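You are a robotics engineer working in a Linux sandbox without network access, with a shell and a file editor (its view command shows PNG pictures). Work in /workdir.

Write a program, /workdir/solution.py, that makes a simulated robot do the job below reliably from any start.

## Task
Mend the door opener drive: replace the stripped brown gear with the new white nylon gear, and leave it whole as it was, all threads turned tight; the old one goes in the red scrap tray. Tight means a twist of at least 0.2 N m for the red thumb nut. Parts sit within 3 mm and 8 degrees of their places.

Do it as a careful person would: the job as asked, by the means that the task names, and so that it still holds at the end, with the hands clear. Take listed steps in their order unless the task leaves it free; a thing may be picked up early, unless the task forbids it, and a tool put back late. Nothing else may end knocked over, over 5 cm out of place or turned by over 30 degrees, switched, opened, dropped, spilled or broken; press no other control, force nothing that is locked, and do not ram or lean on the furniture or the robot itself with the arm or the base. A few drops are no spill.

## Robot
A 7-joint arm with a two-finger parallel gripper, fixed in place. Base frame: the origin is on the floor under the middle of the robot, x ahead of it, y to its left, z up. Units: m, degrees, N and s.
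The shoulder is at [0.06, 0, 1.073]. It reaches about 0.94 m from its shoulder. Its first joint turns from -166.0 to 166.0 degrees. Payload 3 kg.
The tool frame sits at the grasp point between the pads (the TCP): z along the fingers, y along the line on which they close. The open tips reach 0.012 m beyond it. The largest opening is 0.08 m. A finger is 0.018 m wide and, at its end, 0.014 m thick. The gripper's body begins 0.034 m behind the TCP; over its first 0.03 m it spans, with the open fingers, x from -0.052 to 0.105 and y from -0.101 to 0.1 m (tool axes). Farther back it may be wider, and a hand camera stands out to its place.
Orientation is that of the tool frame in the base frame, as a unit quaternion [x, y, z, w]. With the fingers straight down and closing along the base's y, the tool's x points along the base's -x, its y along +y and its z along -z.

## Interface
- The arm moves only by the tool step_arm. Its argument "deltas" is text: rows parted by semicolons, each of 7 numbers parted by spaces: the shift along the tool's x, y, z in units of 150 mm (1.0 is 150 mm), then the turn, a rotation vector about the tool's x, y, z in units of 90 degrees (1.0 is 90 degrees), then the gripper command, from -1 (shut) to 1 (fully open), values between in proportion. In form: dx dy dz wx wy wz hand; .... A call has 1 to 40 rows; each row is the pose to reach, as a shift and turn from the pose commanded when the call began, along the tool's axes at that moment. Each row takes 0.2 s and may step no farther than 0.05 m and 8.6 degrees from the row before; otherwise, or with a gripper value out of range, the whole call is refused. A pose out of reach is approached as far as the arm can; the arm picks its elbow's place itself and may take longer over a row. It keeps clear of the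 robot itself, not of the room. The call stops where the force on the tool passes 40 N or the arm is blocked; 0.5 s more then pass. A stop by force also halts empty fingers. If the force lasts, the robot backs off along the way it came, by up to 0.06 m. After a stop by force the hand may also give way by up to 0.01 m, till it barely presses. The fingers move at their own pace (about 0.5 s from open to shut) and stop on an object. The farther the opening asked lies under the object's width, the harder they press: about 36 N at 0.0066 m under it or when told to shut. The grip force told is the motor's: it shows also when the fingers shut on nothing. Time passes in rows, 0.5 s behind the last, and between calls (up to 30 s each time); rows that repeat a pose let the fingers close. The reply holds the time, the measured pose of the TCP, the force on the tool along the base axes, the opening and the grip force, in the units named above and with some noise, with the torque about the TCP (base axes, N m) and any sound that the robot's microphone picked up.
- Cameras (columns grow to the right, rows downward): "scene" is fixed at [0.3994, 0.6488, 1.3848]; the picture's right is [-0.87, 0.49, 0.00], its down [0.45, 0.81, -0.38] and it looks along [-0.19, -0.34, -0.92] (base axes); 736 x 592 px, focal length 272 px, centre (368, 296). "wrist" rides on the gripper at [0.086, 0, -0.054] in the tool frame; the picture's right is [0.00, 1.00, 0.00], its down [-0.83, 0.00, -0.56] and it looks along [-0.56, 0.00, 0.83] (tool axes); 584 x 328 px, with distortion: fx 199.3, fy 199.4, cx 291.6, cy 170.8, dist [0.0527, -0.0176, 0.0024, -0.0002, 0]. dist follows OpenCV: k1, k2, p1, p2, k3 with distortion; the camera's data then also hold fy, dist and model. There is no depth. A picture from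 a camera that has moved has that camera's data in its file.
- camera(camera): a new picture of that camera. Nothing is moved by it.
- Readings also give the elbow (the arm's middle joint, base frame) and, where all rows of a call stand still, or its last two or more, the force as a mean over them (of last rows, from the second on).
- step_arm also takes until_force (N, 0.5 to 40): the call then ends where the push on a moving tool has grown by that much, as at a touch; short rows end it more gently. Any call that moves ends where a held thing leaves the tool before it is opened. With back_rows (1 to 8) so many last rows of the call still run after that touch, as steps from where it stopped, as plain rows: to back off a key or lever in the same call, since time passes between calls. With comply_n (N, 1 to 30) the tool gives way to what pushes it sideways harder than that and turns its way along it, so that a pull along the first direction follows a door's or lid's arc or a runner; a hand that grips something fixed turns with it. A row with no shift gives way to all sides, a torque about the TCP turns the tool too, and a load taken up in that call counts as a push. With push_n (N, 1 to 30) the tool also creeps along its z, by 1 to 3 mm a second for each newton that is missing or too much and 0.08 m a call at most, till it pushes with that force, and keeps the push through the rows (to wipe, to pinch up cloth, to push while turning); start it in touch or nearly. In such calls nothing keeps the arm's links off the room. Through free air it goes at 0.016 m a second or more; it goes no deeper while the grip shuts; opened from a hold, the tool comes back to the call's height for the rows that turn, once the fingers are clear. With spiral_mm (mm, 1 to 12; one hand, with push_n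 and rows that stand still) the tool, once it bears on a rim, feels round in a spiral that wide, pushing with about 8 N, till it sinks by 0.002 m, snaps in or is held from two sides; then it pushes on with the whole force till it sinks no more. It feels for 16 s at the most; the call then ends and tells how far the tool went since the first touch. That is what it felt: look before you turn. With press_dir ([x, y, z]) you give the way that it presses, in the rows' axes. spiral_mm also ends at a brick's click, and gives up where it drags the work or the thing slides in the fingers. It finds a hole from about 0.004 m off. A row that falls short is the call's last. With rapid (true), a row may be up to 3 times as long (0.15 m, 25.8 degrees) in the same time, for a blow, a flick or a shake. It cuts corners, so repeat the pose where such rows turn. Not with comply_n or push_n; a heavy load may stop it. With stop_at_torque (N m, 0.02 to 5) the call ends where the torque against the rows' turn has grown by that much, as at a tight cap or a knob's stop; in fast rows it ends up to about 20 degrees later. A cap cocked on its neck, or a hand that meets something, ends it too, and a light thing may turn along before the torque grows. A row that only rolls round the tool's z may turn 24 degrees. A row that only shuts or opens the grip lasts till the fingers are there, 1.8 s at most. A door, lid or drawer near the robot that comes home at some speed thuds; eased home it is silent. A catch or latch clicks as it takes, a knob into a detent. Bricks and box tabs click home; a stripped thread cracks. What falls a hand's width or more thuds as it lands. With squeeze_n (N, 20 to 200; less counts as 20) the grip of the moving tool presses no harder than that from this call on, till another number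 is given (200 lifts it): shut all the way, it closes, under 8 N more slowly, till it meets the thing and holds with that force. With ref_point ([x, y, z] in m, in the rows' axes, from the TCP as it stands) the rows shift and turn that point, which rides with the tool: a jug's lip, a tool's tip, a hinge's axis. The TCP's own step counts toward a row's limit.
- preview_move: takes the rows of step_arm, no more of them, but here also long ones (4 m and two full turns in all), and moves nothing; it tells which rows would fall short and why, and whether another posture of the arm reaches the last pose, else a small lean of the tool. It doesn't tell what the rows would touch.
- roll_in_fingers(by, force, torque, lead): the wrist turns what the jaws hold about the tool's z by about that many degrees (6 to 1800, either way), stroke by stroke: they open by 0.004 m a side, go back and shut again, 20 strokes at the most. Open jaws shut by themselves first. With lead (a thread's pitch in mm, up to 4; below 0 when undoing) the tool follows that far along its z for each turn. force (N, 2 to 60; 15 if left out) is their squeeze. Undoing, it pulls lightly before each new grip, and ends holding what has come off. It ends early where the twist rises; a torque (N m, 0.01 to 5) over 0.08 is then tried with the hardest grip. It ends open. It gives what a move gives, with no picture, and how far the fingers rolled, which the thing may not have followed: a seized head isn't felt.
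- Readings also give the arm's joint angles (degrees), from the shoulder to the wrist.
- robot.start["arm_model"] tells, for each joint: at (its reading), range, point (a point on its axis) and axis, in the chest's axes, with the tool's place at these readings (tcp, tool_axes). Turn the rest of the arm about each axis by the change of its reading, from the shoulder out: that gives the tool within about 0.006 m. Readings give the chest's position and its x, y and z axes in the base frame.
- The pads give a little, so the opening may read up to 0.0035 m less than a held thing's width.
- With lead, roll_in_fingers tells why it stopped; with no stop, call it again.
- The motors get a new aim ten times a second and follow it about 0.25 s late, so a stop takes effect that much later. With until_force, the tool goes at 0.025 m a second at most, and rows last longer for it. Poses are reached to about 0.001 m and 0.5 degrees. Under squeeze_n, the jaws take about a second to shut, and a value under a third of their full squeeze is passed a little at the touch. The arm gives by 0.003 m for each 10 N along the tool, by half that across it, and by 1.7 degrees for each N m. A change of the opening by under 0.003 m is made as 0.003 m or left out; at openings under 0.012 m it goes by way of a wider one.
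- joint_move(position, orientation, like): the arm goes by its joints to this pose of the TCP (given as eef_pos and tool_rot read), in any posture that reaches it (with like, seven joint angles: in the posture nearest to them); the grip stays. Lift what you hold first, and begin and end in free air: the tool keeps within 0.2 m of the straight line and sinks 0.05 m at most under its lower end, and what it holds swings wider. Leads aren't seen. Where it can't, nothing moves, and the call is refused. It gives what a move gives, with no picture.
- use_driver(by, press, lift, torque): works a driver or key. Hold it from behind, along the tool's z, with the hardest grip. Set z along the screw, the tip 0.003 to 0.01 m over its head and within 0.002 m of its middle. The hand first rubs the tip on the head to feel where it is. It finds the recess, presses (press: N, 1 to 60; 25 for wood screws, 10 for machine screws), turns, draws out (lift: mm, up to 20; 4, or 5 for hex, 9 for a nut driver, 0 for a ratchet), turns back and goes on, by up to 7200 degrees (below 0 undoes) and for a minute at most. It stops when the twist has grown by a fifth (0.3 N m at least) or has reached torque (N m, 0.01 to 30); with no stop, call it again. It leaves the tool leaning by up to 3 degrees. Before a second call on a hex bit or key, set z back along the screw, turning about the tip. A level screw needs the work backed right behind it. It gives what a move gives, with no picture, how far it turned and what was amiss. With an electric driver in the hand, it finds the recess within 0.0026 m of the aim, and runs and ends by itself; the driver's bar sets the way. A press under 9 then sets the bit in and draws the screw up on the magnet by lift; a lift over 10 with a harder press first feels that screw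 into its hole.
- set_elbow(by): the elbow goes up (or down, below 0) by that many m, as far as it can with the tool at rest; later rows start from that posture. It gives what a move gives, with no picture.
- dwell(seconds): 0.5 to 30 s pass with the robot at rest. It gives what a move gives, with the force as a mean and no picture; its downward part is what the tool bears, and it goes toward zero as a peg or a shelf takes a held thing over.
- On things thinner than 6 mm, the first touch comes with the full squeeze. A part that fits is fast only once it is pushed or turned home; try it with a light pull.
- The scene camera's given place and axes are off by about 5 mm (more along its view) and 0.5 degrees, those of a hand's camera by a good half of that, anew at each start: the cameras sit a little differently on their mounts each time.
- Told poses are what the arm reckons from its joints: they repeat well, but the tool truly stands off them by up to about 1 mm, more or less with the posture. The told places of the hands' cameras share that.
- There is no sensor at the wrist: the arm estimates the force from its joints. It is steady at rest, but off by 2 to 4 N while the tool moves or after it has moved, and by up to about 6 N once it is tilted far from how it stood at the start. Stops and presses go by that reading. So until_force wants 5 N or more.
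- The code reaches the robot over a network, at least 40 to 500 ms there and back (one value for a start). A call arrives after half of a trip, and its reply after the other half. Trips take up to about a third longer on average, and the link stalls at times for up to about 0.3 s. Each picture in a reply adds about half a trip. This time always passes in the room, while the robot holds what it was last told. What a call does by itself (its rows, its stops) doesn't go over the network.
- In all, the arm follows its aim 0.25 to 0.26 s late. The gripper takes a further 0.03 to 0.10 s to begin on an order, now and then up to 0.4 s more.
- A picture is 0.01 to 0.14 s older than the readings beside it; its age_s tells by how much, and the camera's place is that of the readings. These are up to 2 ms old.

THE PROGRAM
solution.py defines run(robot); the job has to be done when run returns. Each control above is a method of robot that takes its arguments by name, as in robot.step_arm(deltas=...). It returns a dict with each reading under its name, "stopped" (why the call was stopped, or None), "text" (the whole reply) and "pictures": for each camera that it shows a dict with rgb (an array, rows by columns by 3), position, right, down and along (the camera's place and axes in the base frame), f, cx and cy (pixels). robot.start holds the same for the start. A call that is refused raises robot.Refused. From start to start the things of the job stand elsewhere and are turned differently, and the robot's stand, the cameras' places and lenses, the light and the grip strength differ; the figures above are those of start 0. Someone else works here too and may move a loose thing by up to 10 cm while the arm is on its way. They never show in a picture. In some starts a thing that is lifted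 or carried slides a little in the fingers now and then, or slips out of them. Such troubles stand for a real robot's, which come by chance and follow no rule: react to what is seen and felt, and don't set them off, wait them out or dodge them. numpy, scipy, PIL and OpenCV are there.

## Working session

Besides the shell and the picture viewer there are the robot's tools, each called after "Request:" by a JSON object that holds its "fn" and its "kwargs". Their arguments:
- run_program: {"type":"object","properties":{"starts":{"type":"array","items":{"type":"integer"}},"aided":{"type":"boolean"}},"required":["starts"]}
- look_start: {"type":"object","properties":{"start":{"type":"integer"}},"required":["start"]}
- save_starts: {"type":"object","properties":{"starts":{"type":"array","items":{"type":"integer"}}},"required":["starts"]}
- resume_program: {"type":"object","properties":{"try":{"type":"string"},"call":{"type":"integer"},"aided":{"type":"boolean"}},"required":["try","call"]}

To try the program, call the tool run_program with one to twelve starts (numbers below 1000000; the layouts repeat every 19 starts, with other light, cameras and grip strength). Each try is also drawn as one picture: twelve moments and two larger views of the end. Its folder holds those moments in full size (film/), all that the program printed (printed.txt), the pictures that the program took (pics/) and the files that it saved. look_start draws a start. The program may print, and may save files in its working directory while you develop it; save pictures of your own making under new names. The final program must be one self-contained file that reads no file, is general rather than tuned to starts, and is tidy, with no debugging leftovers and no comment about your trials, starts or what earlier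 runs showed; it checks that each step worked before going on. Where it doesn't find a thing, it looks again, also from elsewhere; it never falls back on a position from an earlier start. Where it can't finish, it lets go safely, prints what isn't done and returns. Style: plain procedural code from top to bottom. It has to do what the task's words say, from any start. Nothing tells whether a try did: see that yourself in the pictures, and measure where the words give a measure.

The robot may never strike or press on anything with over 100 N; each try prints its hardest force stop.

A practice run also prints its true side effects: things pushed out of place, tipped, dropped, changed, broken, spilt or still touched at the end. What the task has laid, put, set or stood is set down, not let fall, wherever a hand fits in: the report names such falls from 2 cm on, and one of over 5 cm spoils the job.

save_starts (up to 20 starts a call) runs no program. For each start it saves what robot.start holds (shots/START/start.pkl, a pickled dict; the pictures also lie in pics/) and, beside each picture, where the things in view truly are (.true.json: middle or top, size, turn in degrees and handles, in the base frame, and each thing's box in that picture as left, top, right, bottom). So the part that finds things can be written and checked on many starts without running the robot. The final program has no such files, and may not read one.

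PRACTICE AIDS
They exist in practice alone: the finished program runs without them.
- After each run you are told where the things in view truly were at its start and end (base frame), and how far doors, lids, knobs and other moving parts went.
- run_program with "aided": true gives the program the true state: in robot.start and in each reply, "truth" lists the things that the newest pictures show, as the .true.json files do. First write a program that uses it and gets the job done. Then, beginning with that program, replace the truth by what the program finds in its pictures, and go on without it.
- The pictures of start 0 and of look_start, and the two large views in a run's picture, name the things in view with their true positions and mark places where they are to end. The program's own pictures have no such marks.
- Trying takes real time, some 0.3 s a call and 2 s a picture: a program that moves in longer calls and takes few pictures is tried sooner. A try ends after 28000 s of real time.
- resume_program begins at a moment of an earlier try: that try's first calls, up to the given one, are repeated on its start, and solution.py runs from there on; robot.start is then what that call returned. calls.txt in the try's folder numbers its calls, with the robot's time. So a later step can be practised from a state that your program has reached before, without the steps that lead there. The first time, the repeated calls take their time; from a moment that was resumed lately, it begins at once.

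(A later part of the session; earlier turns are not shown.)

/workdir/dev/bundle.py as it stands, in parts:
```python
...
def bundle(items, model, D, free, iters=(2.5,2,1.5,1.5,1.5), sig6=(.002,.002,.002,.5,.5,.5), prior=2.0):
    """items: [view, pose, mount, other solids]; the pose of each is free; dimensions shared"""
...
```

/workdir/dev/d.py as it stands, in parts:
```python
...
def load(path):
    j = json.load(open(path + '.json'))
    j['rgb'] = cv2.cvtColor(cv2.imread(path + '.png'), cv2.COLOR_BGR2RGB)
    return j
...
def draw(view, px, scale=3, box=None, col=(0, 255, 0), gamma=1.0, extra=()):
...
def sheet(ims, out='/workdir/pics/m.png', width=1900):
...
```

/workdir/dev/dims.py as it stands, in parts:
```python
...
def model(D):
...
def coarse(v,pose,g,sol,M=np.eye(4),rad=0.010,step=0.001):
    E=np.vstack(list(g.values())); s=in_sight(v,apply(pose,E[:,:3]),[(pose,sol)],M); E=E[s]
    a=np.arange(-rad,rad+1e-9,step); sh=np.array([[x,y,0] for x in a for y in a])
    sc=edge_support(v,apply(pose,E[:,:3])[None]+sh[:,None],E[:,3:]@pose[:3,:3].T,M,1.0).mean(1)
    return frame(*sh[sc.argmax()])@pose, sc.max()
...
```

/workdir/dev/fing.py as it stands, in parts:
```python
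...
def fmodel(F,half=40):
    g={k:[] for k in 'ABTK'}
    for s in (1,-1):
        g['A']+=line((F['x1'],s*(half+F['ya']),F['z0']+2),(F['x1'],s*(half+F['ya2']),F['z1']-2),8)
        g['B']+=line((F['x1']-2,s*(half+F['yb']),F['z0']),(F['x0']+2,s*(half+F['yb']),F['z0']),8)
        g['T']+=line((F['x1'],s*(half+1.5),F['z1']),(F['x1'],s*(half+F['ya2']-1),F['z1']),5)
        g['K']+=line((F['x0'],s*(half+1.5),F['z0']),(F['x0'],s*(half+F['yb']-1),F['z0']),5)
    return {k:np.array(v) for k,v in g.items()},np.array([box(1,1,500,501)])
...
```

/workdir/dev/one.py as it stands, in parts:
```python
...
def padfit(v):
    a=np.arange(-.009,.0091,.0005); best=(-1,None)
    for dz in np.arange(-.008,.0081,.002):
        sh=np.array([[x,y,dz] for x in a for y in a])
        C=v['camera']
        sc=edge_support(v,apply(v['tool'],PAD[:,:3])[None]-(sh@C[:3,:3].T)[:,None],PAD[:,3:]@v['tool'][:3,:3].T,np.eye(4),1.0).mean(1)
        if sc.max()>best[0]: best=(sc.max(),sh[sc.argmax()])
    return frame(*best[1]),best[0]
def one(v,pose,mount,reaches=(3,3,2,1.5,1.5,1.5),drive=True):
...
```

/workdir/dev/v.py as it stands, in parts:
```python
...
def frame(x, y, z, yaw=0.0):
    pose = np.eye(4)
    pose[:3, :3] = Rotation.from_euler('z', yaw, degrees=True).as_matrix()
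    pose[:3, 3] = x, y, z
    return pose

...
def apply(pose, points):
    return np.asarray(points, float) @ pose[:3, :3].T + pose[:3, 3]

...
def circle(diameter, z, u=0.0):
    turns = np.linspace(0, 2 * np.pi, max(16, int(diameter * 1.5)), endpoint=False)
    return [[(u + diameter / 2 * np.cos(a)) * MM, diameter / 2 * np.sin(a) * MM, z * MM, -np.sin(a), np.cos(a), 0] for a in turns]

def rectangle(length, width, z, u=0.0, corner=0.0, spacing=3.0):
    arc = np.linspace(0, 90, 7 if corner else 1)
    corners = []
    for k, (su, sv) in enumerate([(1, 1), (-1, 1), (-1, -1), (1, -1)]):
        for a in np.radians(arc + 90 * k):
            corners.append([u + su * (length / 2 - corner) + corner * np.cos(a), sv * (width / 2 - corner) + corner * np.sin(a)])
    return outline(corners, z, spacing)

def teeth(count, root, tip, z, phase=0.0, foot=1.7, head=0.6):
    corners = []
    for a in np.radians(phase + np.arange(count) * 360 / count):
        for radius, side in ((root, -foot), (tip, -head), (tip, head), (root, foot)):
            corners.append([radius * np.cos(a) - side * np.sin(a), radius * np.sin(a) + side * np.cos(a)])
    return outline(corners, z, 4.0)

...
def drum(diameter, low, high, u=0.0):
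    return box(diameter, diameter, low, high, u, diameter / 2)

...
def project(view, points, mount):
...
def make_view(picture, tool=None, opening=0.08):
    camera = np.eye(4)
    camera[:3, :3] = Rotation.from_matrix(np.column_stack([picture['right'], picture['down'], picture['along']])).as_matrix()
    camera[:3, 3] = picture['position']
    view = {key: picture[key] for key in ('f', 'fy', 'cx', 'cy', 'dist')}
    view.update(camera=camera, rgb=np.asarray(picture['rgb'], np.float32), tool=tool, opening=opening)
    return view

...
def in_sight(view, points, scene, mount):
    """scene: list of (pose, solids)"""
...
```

View /workdir/pics/m.png

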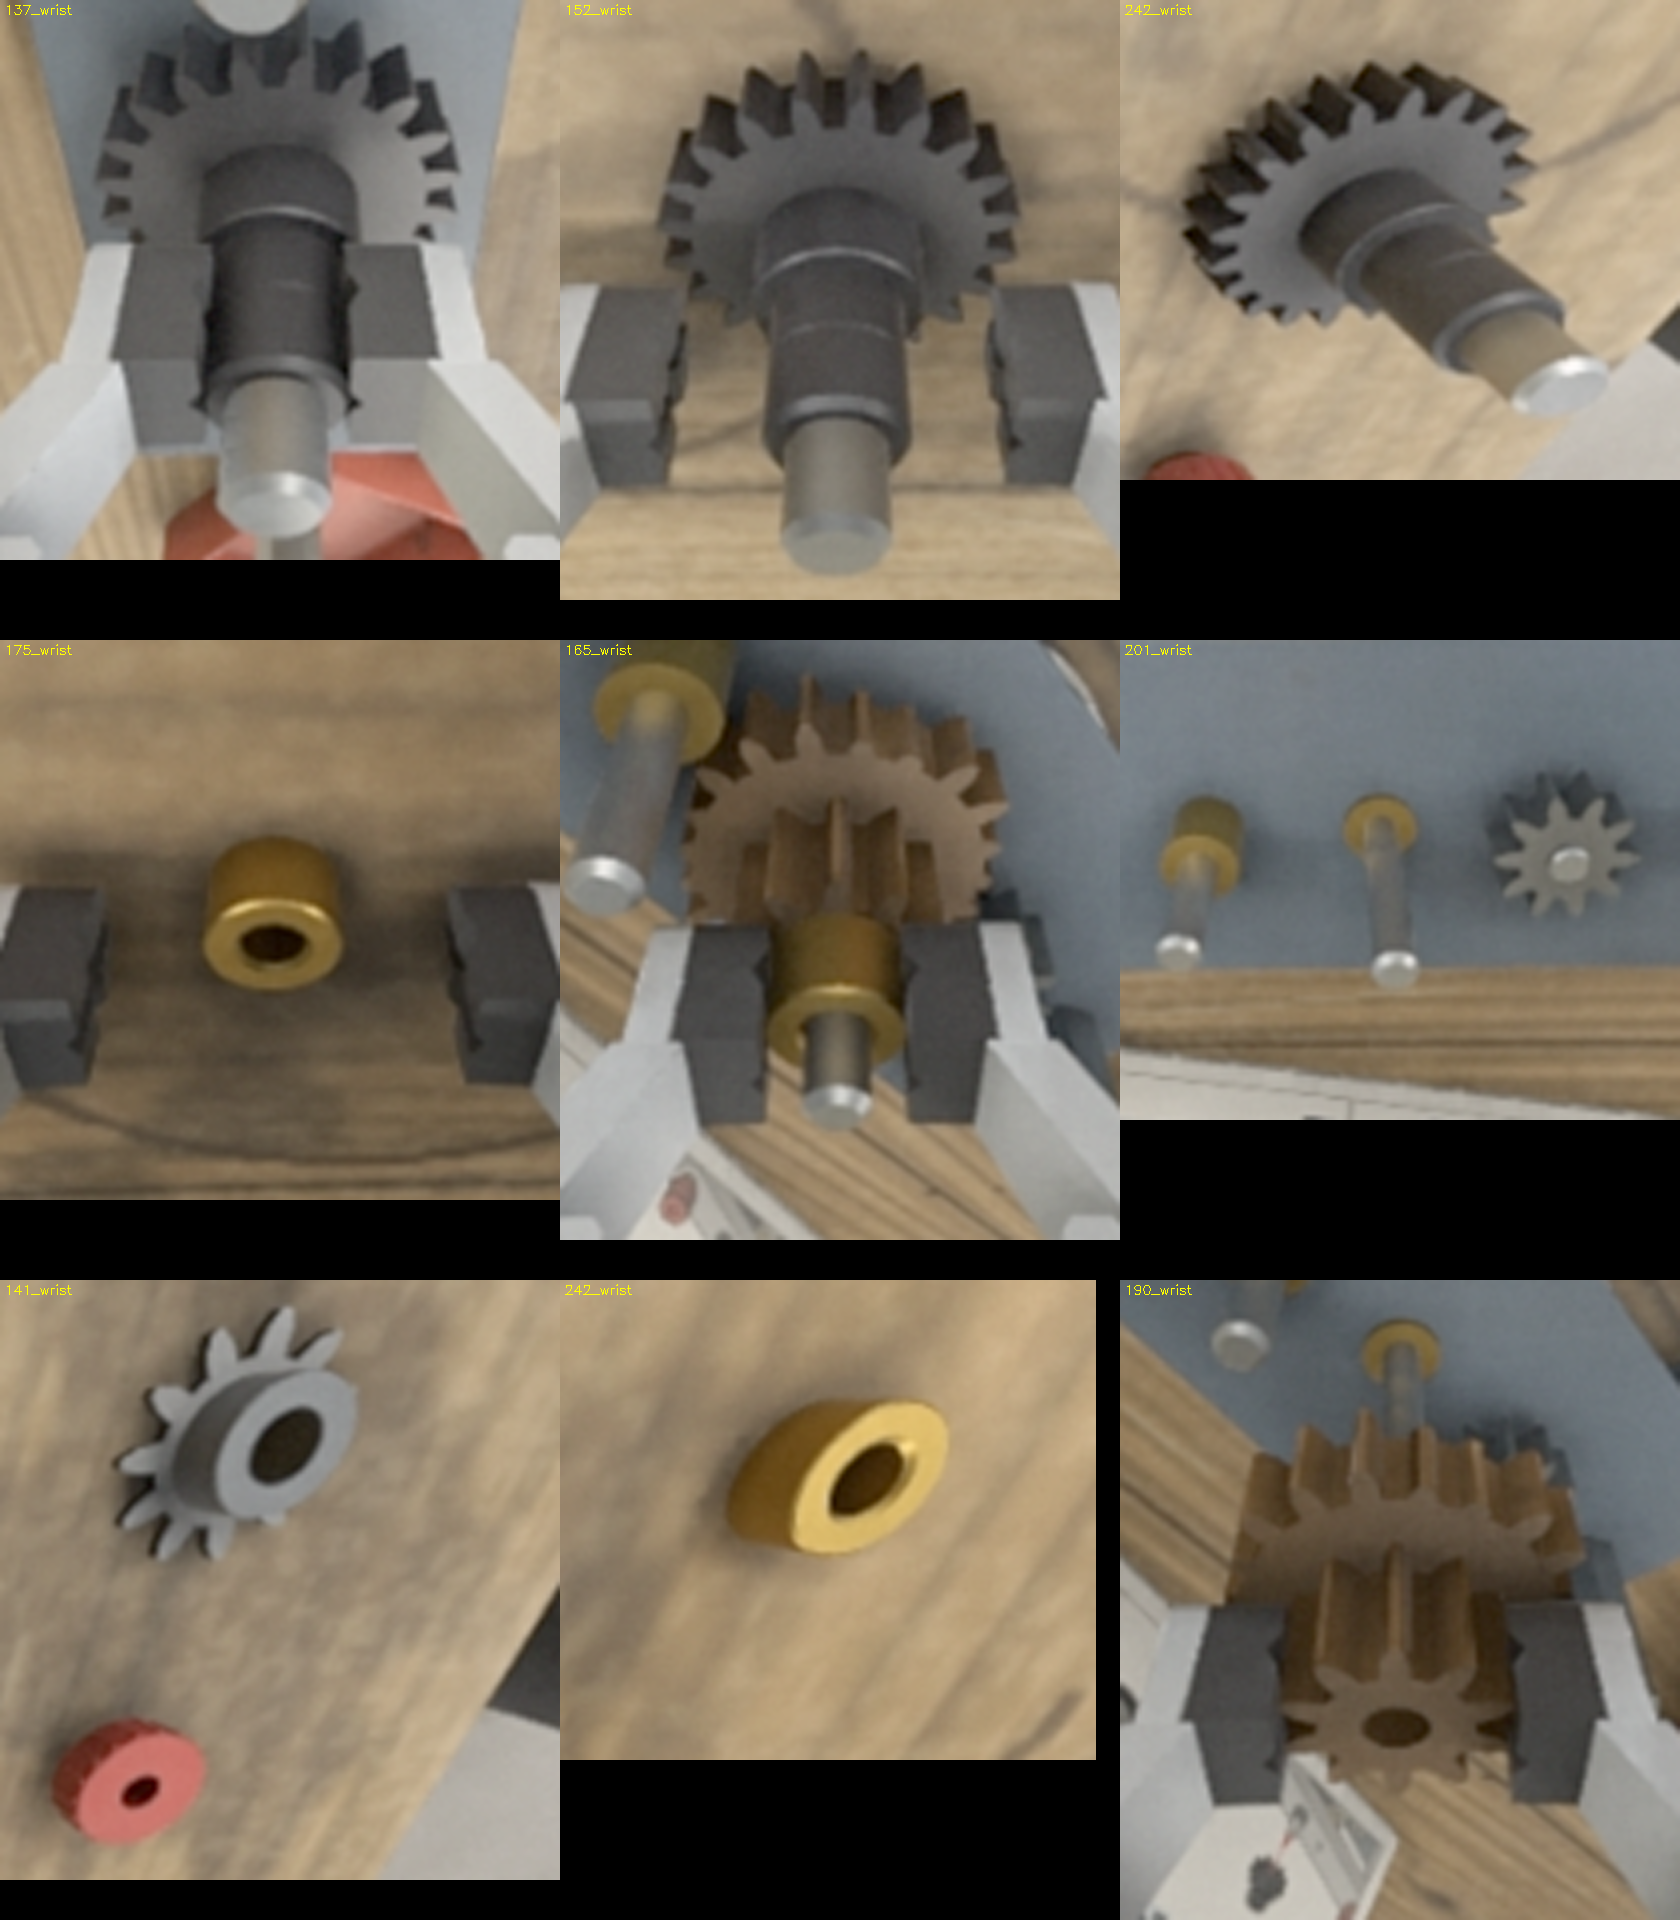

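```bash
cd /workdir && cat > dev/parts.py <<'E'
import sys; sys.path.insert(0,'/workdir/dev')
import one as O
from one import *
import glob
def pic(n,op=0.06):
    return mv(load(sorted(glob.glob(f'/workdir/runs/0*_start0/pics/{n:03d}_wrist.png'))[-1][:-4]),op)
def dmodel(D):
    f=np.array(rectangle(251.6,119.6,5.3))
    g=dict(deck=rectangle(211.6,83.9,68),feet=f[np.abs(f[:,0])>0.108])
    if D:
        g.update(stud=circle(D['sd'],D['sz'],D['su'])+circle(D['sd'],D['sz'],-D['su']),mid=circle(D['pd'],D['mz'],D['mu']),out=circle(D['pd'],D['oz'],D['ou']),
          sleeve=circle(D['vd'],D['vz'],D['ou']),washer=circle(D['vd'],D['wz'],D['mu']),pinion=np.array(teeth(10,D['pr'],D['pt'],D['pz'],D['ph']))+[D['pu']*MM,0,0,0,0,0],ptip=circle(D['ptd'],D['ptz'],D['pu']))
    sol=[box(211.6,83.9,0,68),drum(14,68,112,89),drum(14,68,112,-89),drum(7,112,136,89),drum(7,112,136,-89),drum(7,68,120,-11.9),drum(7,68,113,26.1)]
    return {k:np.array(v) for k,v in g.items()},np.array(sol)
P0=frame(0.5137,0.599,0.74,-39.8)
g,sol=dmodel(None); O.E=np.vstack(list(g.values())); O.sol=np.vstack([sol,drum(56,68,141,26),drum(56,68,110,-12)]); O.PAD=np.vstack(list(fmodel(F,30)[0].values()))
v=pic(129); M,q=padfit(v); _,M=one(v,P0,M,drive=False); P,q2=coarse(v,P0,g,O.sol,M); P0,M0=one(v,P,M)
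def init(model,D,v,P,yaws=(0,),rad=0.006):
    g,sol=model(D); best=max((coarse(v,P@frame(0,0,0,y),g,sol,M0,rad,0.0005) for y in yaws),key=lambda t:t[1]); print('   init',round(best[1],2),six(best[0])[[0,1,2,5]]); return best[0]
def show(items,model,D,scale=4,gamma=.7):
    g,sol=model(D);E=np.vstack(list(g.values())); ims=[]
    for it in items:
        v,P,M=it[:3]; pts=apply(P,E[:,:3]); s=in_sight(v,pts,[(P,sol)],M); ims.append(draw(v,project(v,pts[s],M),scale,gamma=gamma))
    return ims
def omodel(D):
    g=dict(teeth=teeth(20,D['root'],D['tip'],D['wz'],9,D['foot'],D['head']),sh=circle(D['sd'],D['sz']),hub=circle(D['hd'],D['hz']),tip=circle(D['td'],D['tz']))
    return {k:np.array(v) for k,v in g.items()},np.array([drum(44,0,D['wz']),drum(D['sd'],0,D['sz']),drum(D['hd'],0,D['hz']),drum(D['td'],0,D['tz'])])
def wmodel(D):
    g=dict(big=teeth(20,D['root'],D['tip'],D['wz'],9,D['foot'],D['head']),small=teeth(10,D['r2'],D['t2'],D['z2'],0,D['f2'],D['h2']),bore=circle(D['bd'],D['z2']))
    return {k:np.array(v) for k,v in g.items()},np.array([drum(44,0,D['wz']),drum(28,0,D['z2'])])
def smodel(D):
    g=dict(teeth=teeth(12,D['root'],D['tip'],D['wz'],0,D['foot'],D['head']),hub=circle(24,17.8),bore=circle(12.1,17.8))
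    return {k:np.array(v) for k,v in g.items()},np.array([drum(30,0,D['wz']),drum(24,0,17.8)])
if __name__=='__main__':
    print(six(P0),six(M0),q,q2); ims=[]
    D=dict(sd=8,sz=137,su=89,pd=8,mz=121,mu=-11.9,oz=114,ou=26.1,vd=14,vz=87,wz=72,pr=9.5,pt=15,pz=85,ph=0.01,pu=-49.8,ptd=6,ptz=87)
    items=[[pic(n,0.045),P0,M0] for n in (201,203,205)]+[[pic(250,0.001),P0,M0]]
    for it in items: it[1]=init(dmodel,None,it[0],P0,rad=0.003)
    D=bundle(items,dmodel,D,list(D),iters=(4,3,2,1.5,1.5,1.5)); ims+=show(items,dmodel,D,2)
    D=dict(root=22,tip=27,wz=12,foot=1.7,head=.6,sd=22,sz=24,hd=18,hz=43,td=12,tz=53)
    items=[[pic(n,o),P0@frame(.0261,0,.087),M0] for n,o in ((123,.06),(127,.06),(129,.06),(133,.06),(135,.04),(137,.0173))]
    for it in items: it[1]=init(omodel,D,it[0],it[1],rad=0.001)
    D=bundle(items,omodel,D,list(D),iters=(3,3,2,1.5,1.5,1.5),sig6=(.0005,.0005,.0002,.1,.1,2)); ims+=show(items,omodel,D,3,.6)
    sheet(ims)
E
python3 dev/parts.py; grep -h PIC runs/009_start0/printed.txt | cut -c1-200 | sed -n 1,12p;  grep -h PIC runs/004_start0/printed.txt | cut -c1-170
```

```text
[510.25 602.93 740.86   0.     0.   -39.52] [ 7.74 -0.81 -3.27  0.08 -0.23  0.27] 0.5740444862811139 0.701586333793831
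   init 0.7 [509.75 603.43 740.86 -39.52]
   init 0.75 [510.25 603.43 740.86 -39.52]
   init 0.66 [508.75 599.93 740.86 -39.52]
   init 0.7 [508.75 599.93 740.86 -39.52]
{'sd': 8.07, 'sz': 136.4, 'su': 88.47, 'pd': 8.05, 'mz': 119.52, 'mu': -11.87, 'oz': 114.45, 'ou': 25.98, 'vd': 15.86, 'vz': 86.27, 'wz': 71.47, 'pr': 9.78, 'pt': 14.86, 'pz': 84.3, 'ph': -0.33, 'pu': -49.92, 'ptd': 7.95, 'ptz': 86.55}
{'deck': (0.26, 0.91), 'feet': (0.2, 0.84), 'stud': (0.43, 0.61), 'mid': (0.16, 0.93), 'out': (0.14, 0.83), 'sleeve': (0.16, 0.9), 'washer': (0.21, 0.92), 'pinion': (0.45, 0.86), 'ptip': (0.23, 1.0)}
   init -0.0 [529.38 586.82 827.86 -39.52]
   init 0.41 [529.38 586.32 827.86 -39.52]
   init 0.45 [529.38 586.82 827.86 -39.52]
   init -0.01 [529.38 587.32 827.86 -39.52]
   init 0.02 [529.38 586.82 827.86 -39.52]
   init 0.02 [529.38 586.82 827.86 -39.52]
{'root': 21.9, 'tip': 27.19, 'wz': 12.27, 'foot': 2.17, 'head': 0.95, 'sd': 22.3, 'sz': 24.74, 'hd': 17.69, 'hz': 41.97, 'td': 12.16, 'tz': 53.09}
{'teeth': (0.43, 0.54), 'sh': (0.71, 0.37), 'hub': (0.58, 0.53), 'tip': (0.47, 0.6)}
PIC white [('white nylon gear', [0.76, 0.534, 0.754], [0.054, 0.054, 0.028], -2.0, 0, [0.74, 0.768])]
PIC gripped [('white nylon gear', [0.762, 0.532, 0.754], [0.054, 0.054, 0.028], -1.0, 0, [0.74, 0.768])]
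PIC carried [('white nylon gear', [0.69, 0.431, 0.773], [0.054, 0.054, 0.028], -1.0, 1, [0.759, 0.788])]
PIC open [('white nylon gear', [0.691, 0.431, 0.754], [0.054, 0.054, 0.028], -1.0, 0, [0.74, 0.768])]
PIC over white []
PIC at white [('white nylon gear', [0.75, 0.388, 0.754], [0.054, 0.054, 0.028], -8.0, 0, [0.74, 0.768])]
PIC gripped [('white nylon gear', [0.75, 0.388, 0.754], [0.054, 0.054, 0.028], -8.0, 0, [0.74, 0.768])]
PIC over pin []
PIC white [('motor pinion', [0.475, 0.631, 0.819], None, None, None, None)]
PIC white [('motor pinion', [0.475, 0.631, 0.819], None, None, None, None)]
PIC open []
PIC up []
PIC above []
PIC above []
PIC at sprocket []
PIC gripped [('drive sprocket', [0.535, 0.582, 0.879], [0.043, 0.043, 0.018], -40.0, 1, [0.87, 0.889])]
PIC lifted [('output gear', [0.534, 0.582, 0.854], [0.054, 0.054, 0.054], -39.0, 1, [0.827, 0.882]), ('drive sprocket', [0.535, 0.581, 0.919], [0.043, 0.043, 0.018], -40.
PIC low [('drive sprocket', [0.502, 0.427, 0.765], [0.043, 0.043, 0.018], -40.0, 1, [0.756, 0.775])]
PIC set [('drive sprocket', [0.502, 0.427, 0.75], [0.043, 0.043, 0.018], -40.0, 1, [0.74, 0.759])]
PIC open [('drive sprocket', [0.501, 0.427, 0.749], [0.043, 0.043, 0.018], -40.0, 0, [0.74, 0.758])]
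PIC up [('drive sprocket', [0.501, 0.427, 0.749], [0.043, 0.043, 0.018], -40.0, 0, [0.74, 0.758])]
PIC shaft [('output gear', [0.534, 0.582, 0.854], [0.054, 0.054, 0.054], -39.0, 1, [0.827, 0.882])]
PIC shaft [('output gear', [0.534, 0.582, 0.854], [0.054, 0.054, 0.054], -39.0, 1, [0.827, 0.882])]
PIC nut [('red thumb nut', [0.445, 0.656, 0.873], [0.028, 0.028, 0.018], -40.0, 0, [0.864, 0.882]), ('red thumb nut', [0.582, 0.542, 0.873], [0.028, 0.028, 0.018], -40.0,
PIC at nut []
PIC gripped [('red thumb nut', [0.445, 0.656, 0.873], [0.028, 0.028, 0.018], -40.0, 0, [0.864, 0.882]), ('red thumb nut', [0.582, 0.542, 0.873], [0.028, 0.028, 0.018], -4
PIC rolled [('red thumb nut', [0.445, 0.656, 0.873], [0.028, 0.028, 0.018], -40.0, 0, [0.864, 0.882]), ('red thumb nut', [0.582, 0.542, 0.874], [0.028, 0.028, 0.018], -39
```

View /workdir/pics/m.png

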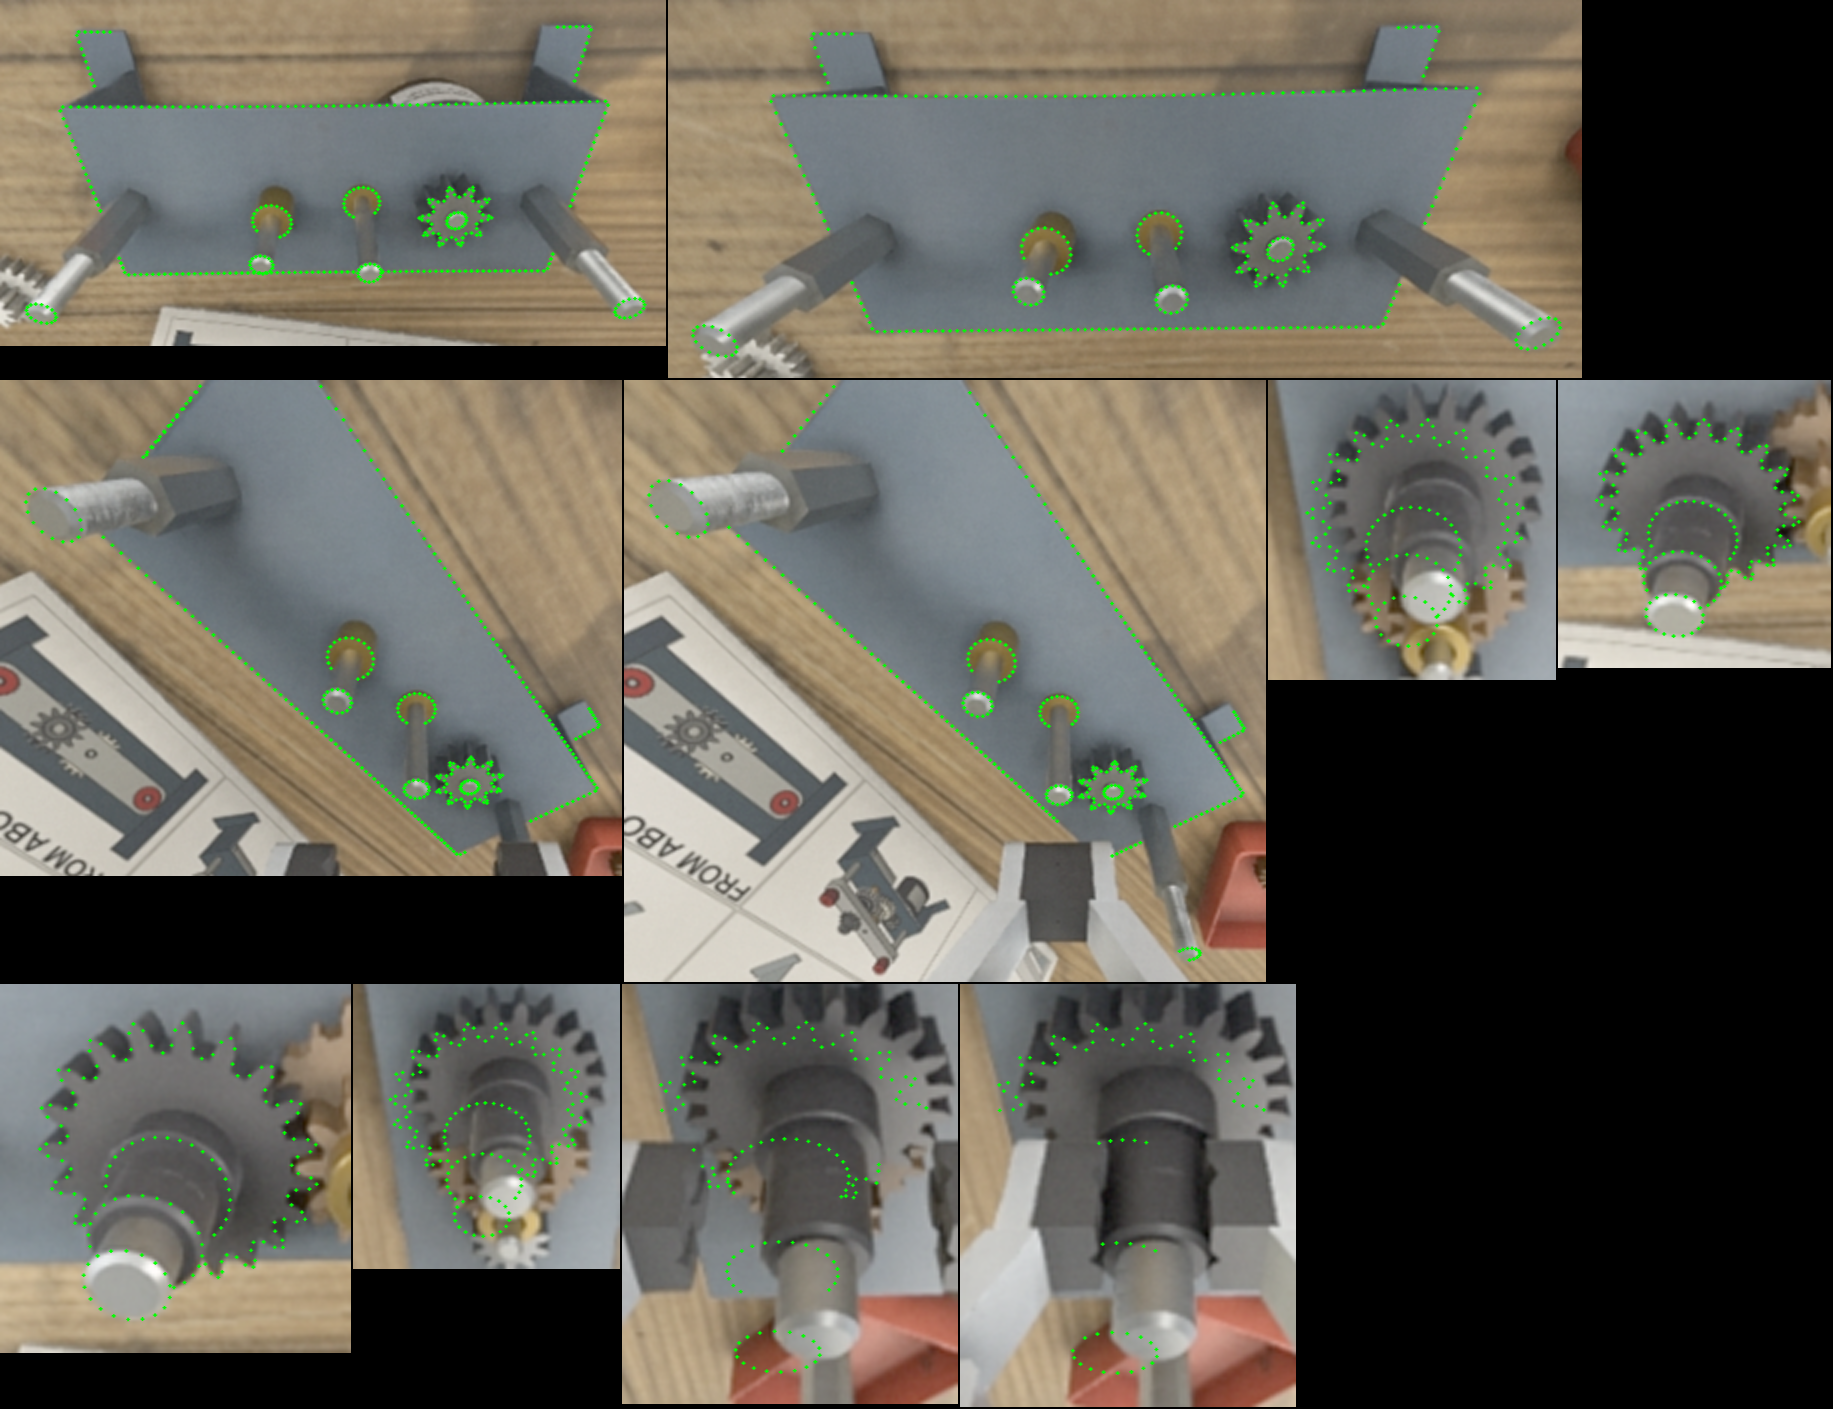

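```bash
cd /workdir && grep -n "hand(" runs/007_start0/solution.py runs/008_start0/solution.py runs/009_start0/solution.py | grep -v def | cut -c1-160; sed -i 's/fmodel(F,30)/fmodel(F,25)/; s/def pic(n,op=0.06)/def pic(n,op=0.05)/; s/((123,.06),(127,.06),(129,.06),(133,.06)/((123,.05),(127,.05),(129,.05),(133,.05)/; s/sd=22,sz=24,hd=18/sd=22,sz=22,hd=18/' dev/parts.py; python3 dev/parts.py
```

```text
runs/007_start0/solution.py:74:    grip(robot, hand(0.05)); pic(robot, 'open', ['bridge'])
runs/007_start0/solution.py:82:    move(robot, P(0.0265, 0, 0.92), R2, hand=hand(0.04)); pic(robot, 'inside', ['spacer'])
runs/007_start0/solution.py:91:    grip(robot, hand(0.04)); pic(robot, 'open', ['output'])
runs/008_start0/solution.py:81:    note(robot.start); S['hand'] = hand(0.04)
runs/008_start0/solution.py:94:    grip(robot, hand(0.045)); pic(robot, 'open', ['collar'])
runs/008_start0/solution.py:108:    grip(robot, hand(0.042))
runs/009_start0/solution.py:93:    move(robot, g - 0.003 * rr + 0.79 * Z, Rl, hand=hand(0.055))
runs/009_start0/solution.py:100:    grip(robot, hand(0.055)); pic(robot, 'open', ['white'])
runs/009_start0/solution.py:114:    grip(robot, hand(0.045)); pic(robot, 'open', ['white'])
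runs/009_start0/solution.py:126:    grip(robot, hand(0.04)); pic(robot, 'open', ['collar'])
runs/009_start0/solution.py:138:    grip(robot, hand(0.04)); pic(robot, 'open', ['output'])
runs/009_start0/solution.py:142:    move(robot, c + 0.93 * Z, R2, hand=hand(0.055))
[513.86 598.95 741.33   0.     0.   -39.53] [ 2.46 -1.1  -4.04  0.11 -0.24  0.27] 0.909924928548302 0.6606028232490582
   init 0.7 [513.36 599.45 741.33 -39.53]
   init 0.75 [513.86 599.45 741.33 -39.53]
   init 0.74 [514.86 599.45 741.33 -39.53]
   init 0.75 [514.36 599.95 741.33 -39.53]
{'sd': 8.1, 'sz': 136.4, 'su': 88.57, 'pd': 8.06, 'mz': 119.52, 'mu': -11.88, 'oz': 114.42, 'ou': 25.98, 'vd': 15.86, 'vz': 86.25, 'wz': 71.45, 'pr': 9.77, 'pt': 14.89, 'pz': 84.28, 'ph': -0.38, 'pu': -49.92, 'ptd': 7.95, 'ptz': 86.56}
{'deck': (0.25, 0.91), 'feet': (0.22, 0.84), 'stud': (0.46, 0.62), 'mid': (0.16, 0.93), 'out': (0.14, 0.83), 'sleeve': (0.12, 0.9), 'washer': (0.17, 0.91), 'pinion': (0.43, 0.86), 'ptip': (0.22, 1.0)}
   init 0.4 [534.49 583.34 828.33 -39.53]
   init 0.41 [532.99 582.34 828.33 -39.53]
   init 0.46 [532.99 582.84 828.33 -39.53]
   init 0.38 [534.49 582.84 828.33 -39.53]
   init 0.43 [533.49 582.84 828.33 -39.53]
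   init 0.51 [533.49 582.84 828.33 -39.53]
{'root': 21.89, 'tip': 27.14, 'wz': 12.27, 'foot': 2.15, 'head': 1.03, 'sd': 23.4, 'sz': 23.07, 'hd': 17.72, 'hz': 42.01, 'td': 12.1, 'tz': 52.97}
{'teeth': (0.21, 0.86), 'sh': (0.42, 0.66), 'hub': (0.27, 0.77), 'tip': (0.32, 0.9)}
```

View /workdir/pics/m.png

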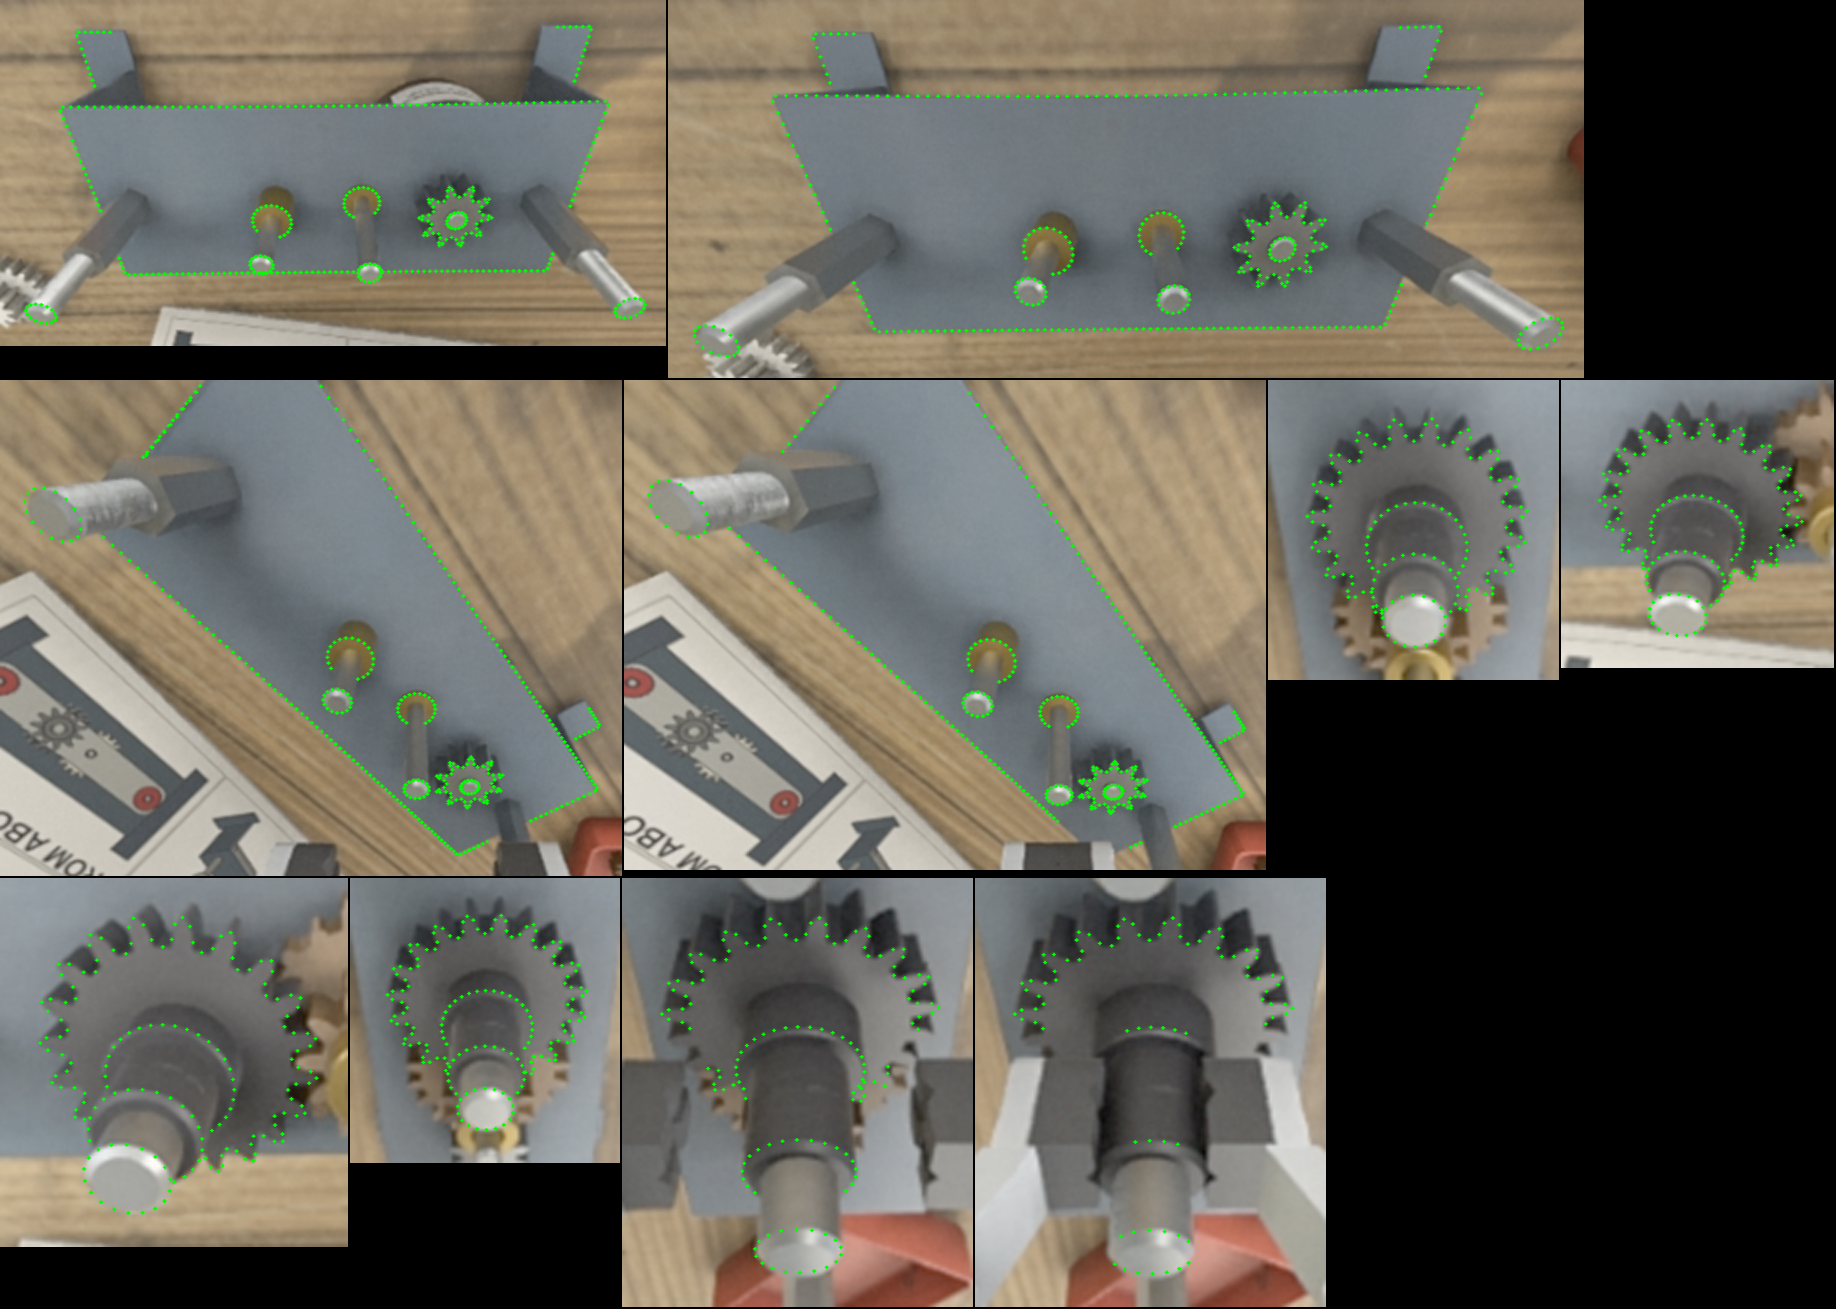

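```bash
cd /workdir && cat > dev/parts2.py <<'E'
import sys; sys.path.insert(0,'/workdir/dev')
from parts import *
ims=[]
D=dict(root=21.9,tip=27.1,wz=13,foot=2.1,head=.9,r2=9.7,t2=14.9,z2=28,f2=2,h2=.8,bd=8.5)
items=[[pic(n,o),frame(.750,.388,.741,-8),M0] for n,o in ((242,.045),(244,.045),(246,0.001))]+[[pic(n,o),frame(.76,.534,.741,-2),M0] for n,o in ((222,.055),(224,.055),(227,.055))]
for it in items: it[1]=init(wmodel,D,it[0],it[1],rad=0.003)
D=bundle(items,wmodel,D,list(D),iters=(2,2,1.5,1.5,1.5),sig6=(.001,.001,.0005,.1,.1,2)); ims+=show(items,wmodel,D,3,1)
D=dict(root=15.5,tip=21.5,wz=3,foot=2.1,head=.9)
items=[[pic(n,o),frame(.501,.427,.741,-40),M0] for n,o in ((21,.0235),(24,.05),(26,.05),(28,.05))]+[[pic(n,o),P0@frame(.026,0,.13),M0] for n,o in ((2,.08),(5,.05),(7,.0235))]
for it in items: it[1]=init(smodel,D,it[0],it[1],rad=0.003)
D=bundle(items,smodel,D,list(D),iters=(2,2,1.5,1.5,1.5),sig6=(.001,.001,.0005,.1,.1,2)); ims+=show(items,smodel,D,3,.7)
def tmodel(D):
    g=dict(rim=rectangle(D['l'],D['w'],D['z'],corner=D['c']),foot=rectangle(D['fl'],D['fw'],1,corner=D['c']))
    return {k:np.array(v) for k,v in g.items()},np.array([box(D['fl']-1,D['fw']-1,0,D['z'],corner=D['c'])])
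D=dict(l=130,w=100,z=30,c=6,fl=129,fw=99); items=[]
for s in range(1,20):
    for l in log(s)[1:3]:
        T=[t for t in l['truth'] if t['name']=='red scrap tray']
        if T: items.append([mv(l['pic']),frame(*T[0]['centre'][:2],.74,T[0]['yaw']),R2[s][1]])
ims+=show(items[:4],tmodel,D,3,1)
D=bundle(items,tmodel,D,list(D),iters=(2,2,1.5,1.5,1.5),sig6=(.001,.001,.0005,.1,.1,1)); ims+=show(items[:4],tmodel,D,3,1)
for s in (1,8):
    l=log(s)[0]; v=mv(l['pic']); T=[t for t in l['truth'] if t['name']=='leaflet'][0]; P=frame(*T['centre'][:2],.74,T['yaw'])
    pts=[[x,y,z] for x in (-.21,.21) for y,z in [(-.0965+k*.0965/10,k*.0265) for k in range(11)]+[(.0965,0)]]
    ims.append(draw(v,project(v,apply(P,pts),R2[s][1]),1,box=(0,0,584,328)))
for s in (6,9):
    st=pickle.load(open(f'/workdir/shots/{s}/start.pkl','rb')); p=dict(st['pictures']['scene']); p['fy']=p['f']; p['dist']=np.zeros(5); v=make_view(p)
    T=[t for t in log(s)[0]['truth'] if t['name']=='leaflet'][0]; P=frame(*T['centre'][:2],.74,T['yaw']); px=project(v,apply(P,pts),np.eye(4))
    ims.append(draw(v,px,3,box=(*(px.min(0)-15).astype(int),*(px.max(0)+15).astype(int))))
sheet(ims)
E
python3 dev/parts2.py
```

```text
   init 0.74 [751.5 389.5 741.   -8. ]
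   init 0.72 [751.  389.5 741.   -8. ]
   init 0.72 [751.  389.5 741.   -8. ]
   init 0.46 [759. 537. 741.  -2.]
   init 0.66 [759.5 536.5 741.   -2. ]
   init 0.62 [759.5 536.  741.   -2. ]
{'root': 22.23, 'tip': 27.63, 'wz': 11.95, 'foot': 2.19, 'head': 1.07, 'r2': 9.45, 't2': 14.83, 'z2': 28.63, 'f2': 2.11, 'h2': 1.0, 'bd': 8.22}
{'big': (0.18, 0.99), 'small': (0.18, 0.91), 'bore': (0.22, 1.0)}
   init 0.12 [504. 430. 741. -40.]
   init 0.32 [502. 429. 741. -40.]
   init 0.42 [501.5 428.5 741.  -40. ]
   init 0.25 [500.5 426.5 741.  -40. ]
   init 0.25 [532.42 582.41 871.33 -39.53]
   init 0.37 [532.92 582.41 871.33 -39.53]
   init 0.43 [533.42 582.91 871.33 -39.53]
{'root': 15.03, 'tip': 21.8, 'wz': 3.36, 'foot': 2.41, 'head': 0.82}
{'teeth': (0.91, 0.38), 'hub': (0.37, 0.72), 'bore': (0.27, 0.82)}
{'l': 128.39, 'w': 97.69, 'z': 28.42, 'c': 6.61, 'fl': 126.53, 'fw': 97.68}
{'rim': (0.28, 0.88), 'foot': (0.4, 0.78)}Traceback (most recent call last):
  File "/workdir/dev/parts2.py", line 23, in <module>
    l=log(s)[0]; v=mv(l['pic']); T=[t for t in l['truth'] if t['name']=='leaflet'][0]; P=frame(*T['centre'][:2],.74,T['yaw'])
                                   ~~~~~~~~~~~~~~~~~~~~~~~~~~~~~~~~~~~~~~~~~~~~~~~^^^
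IndexError: list index out of range
```

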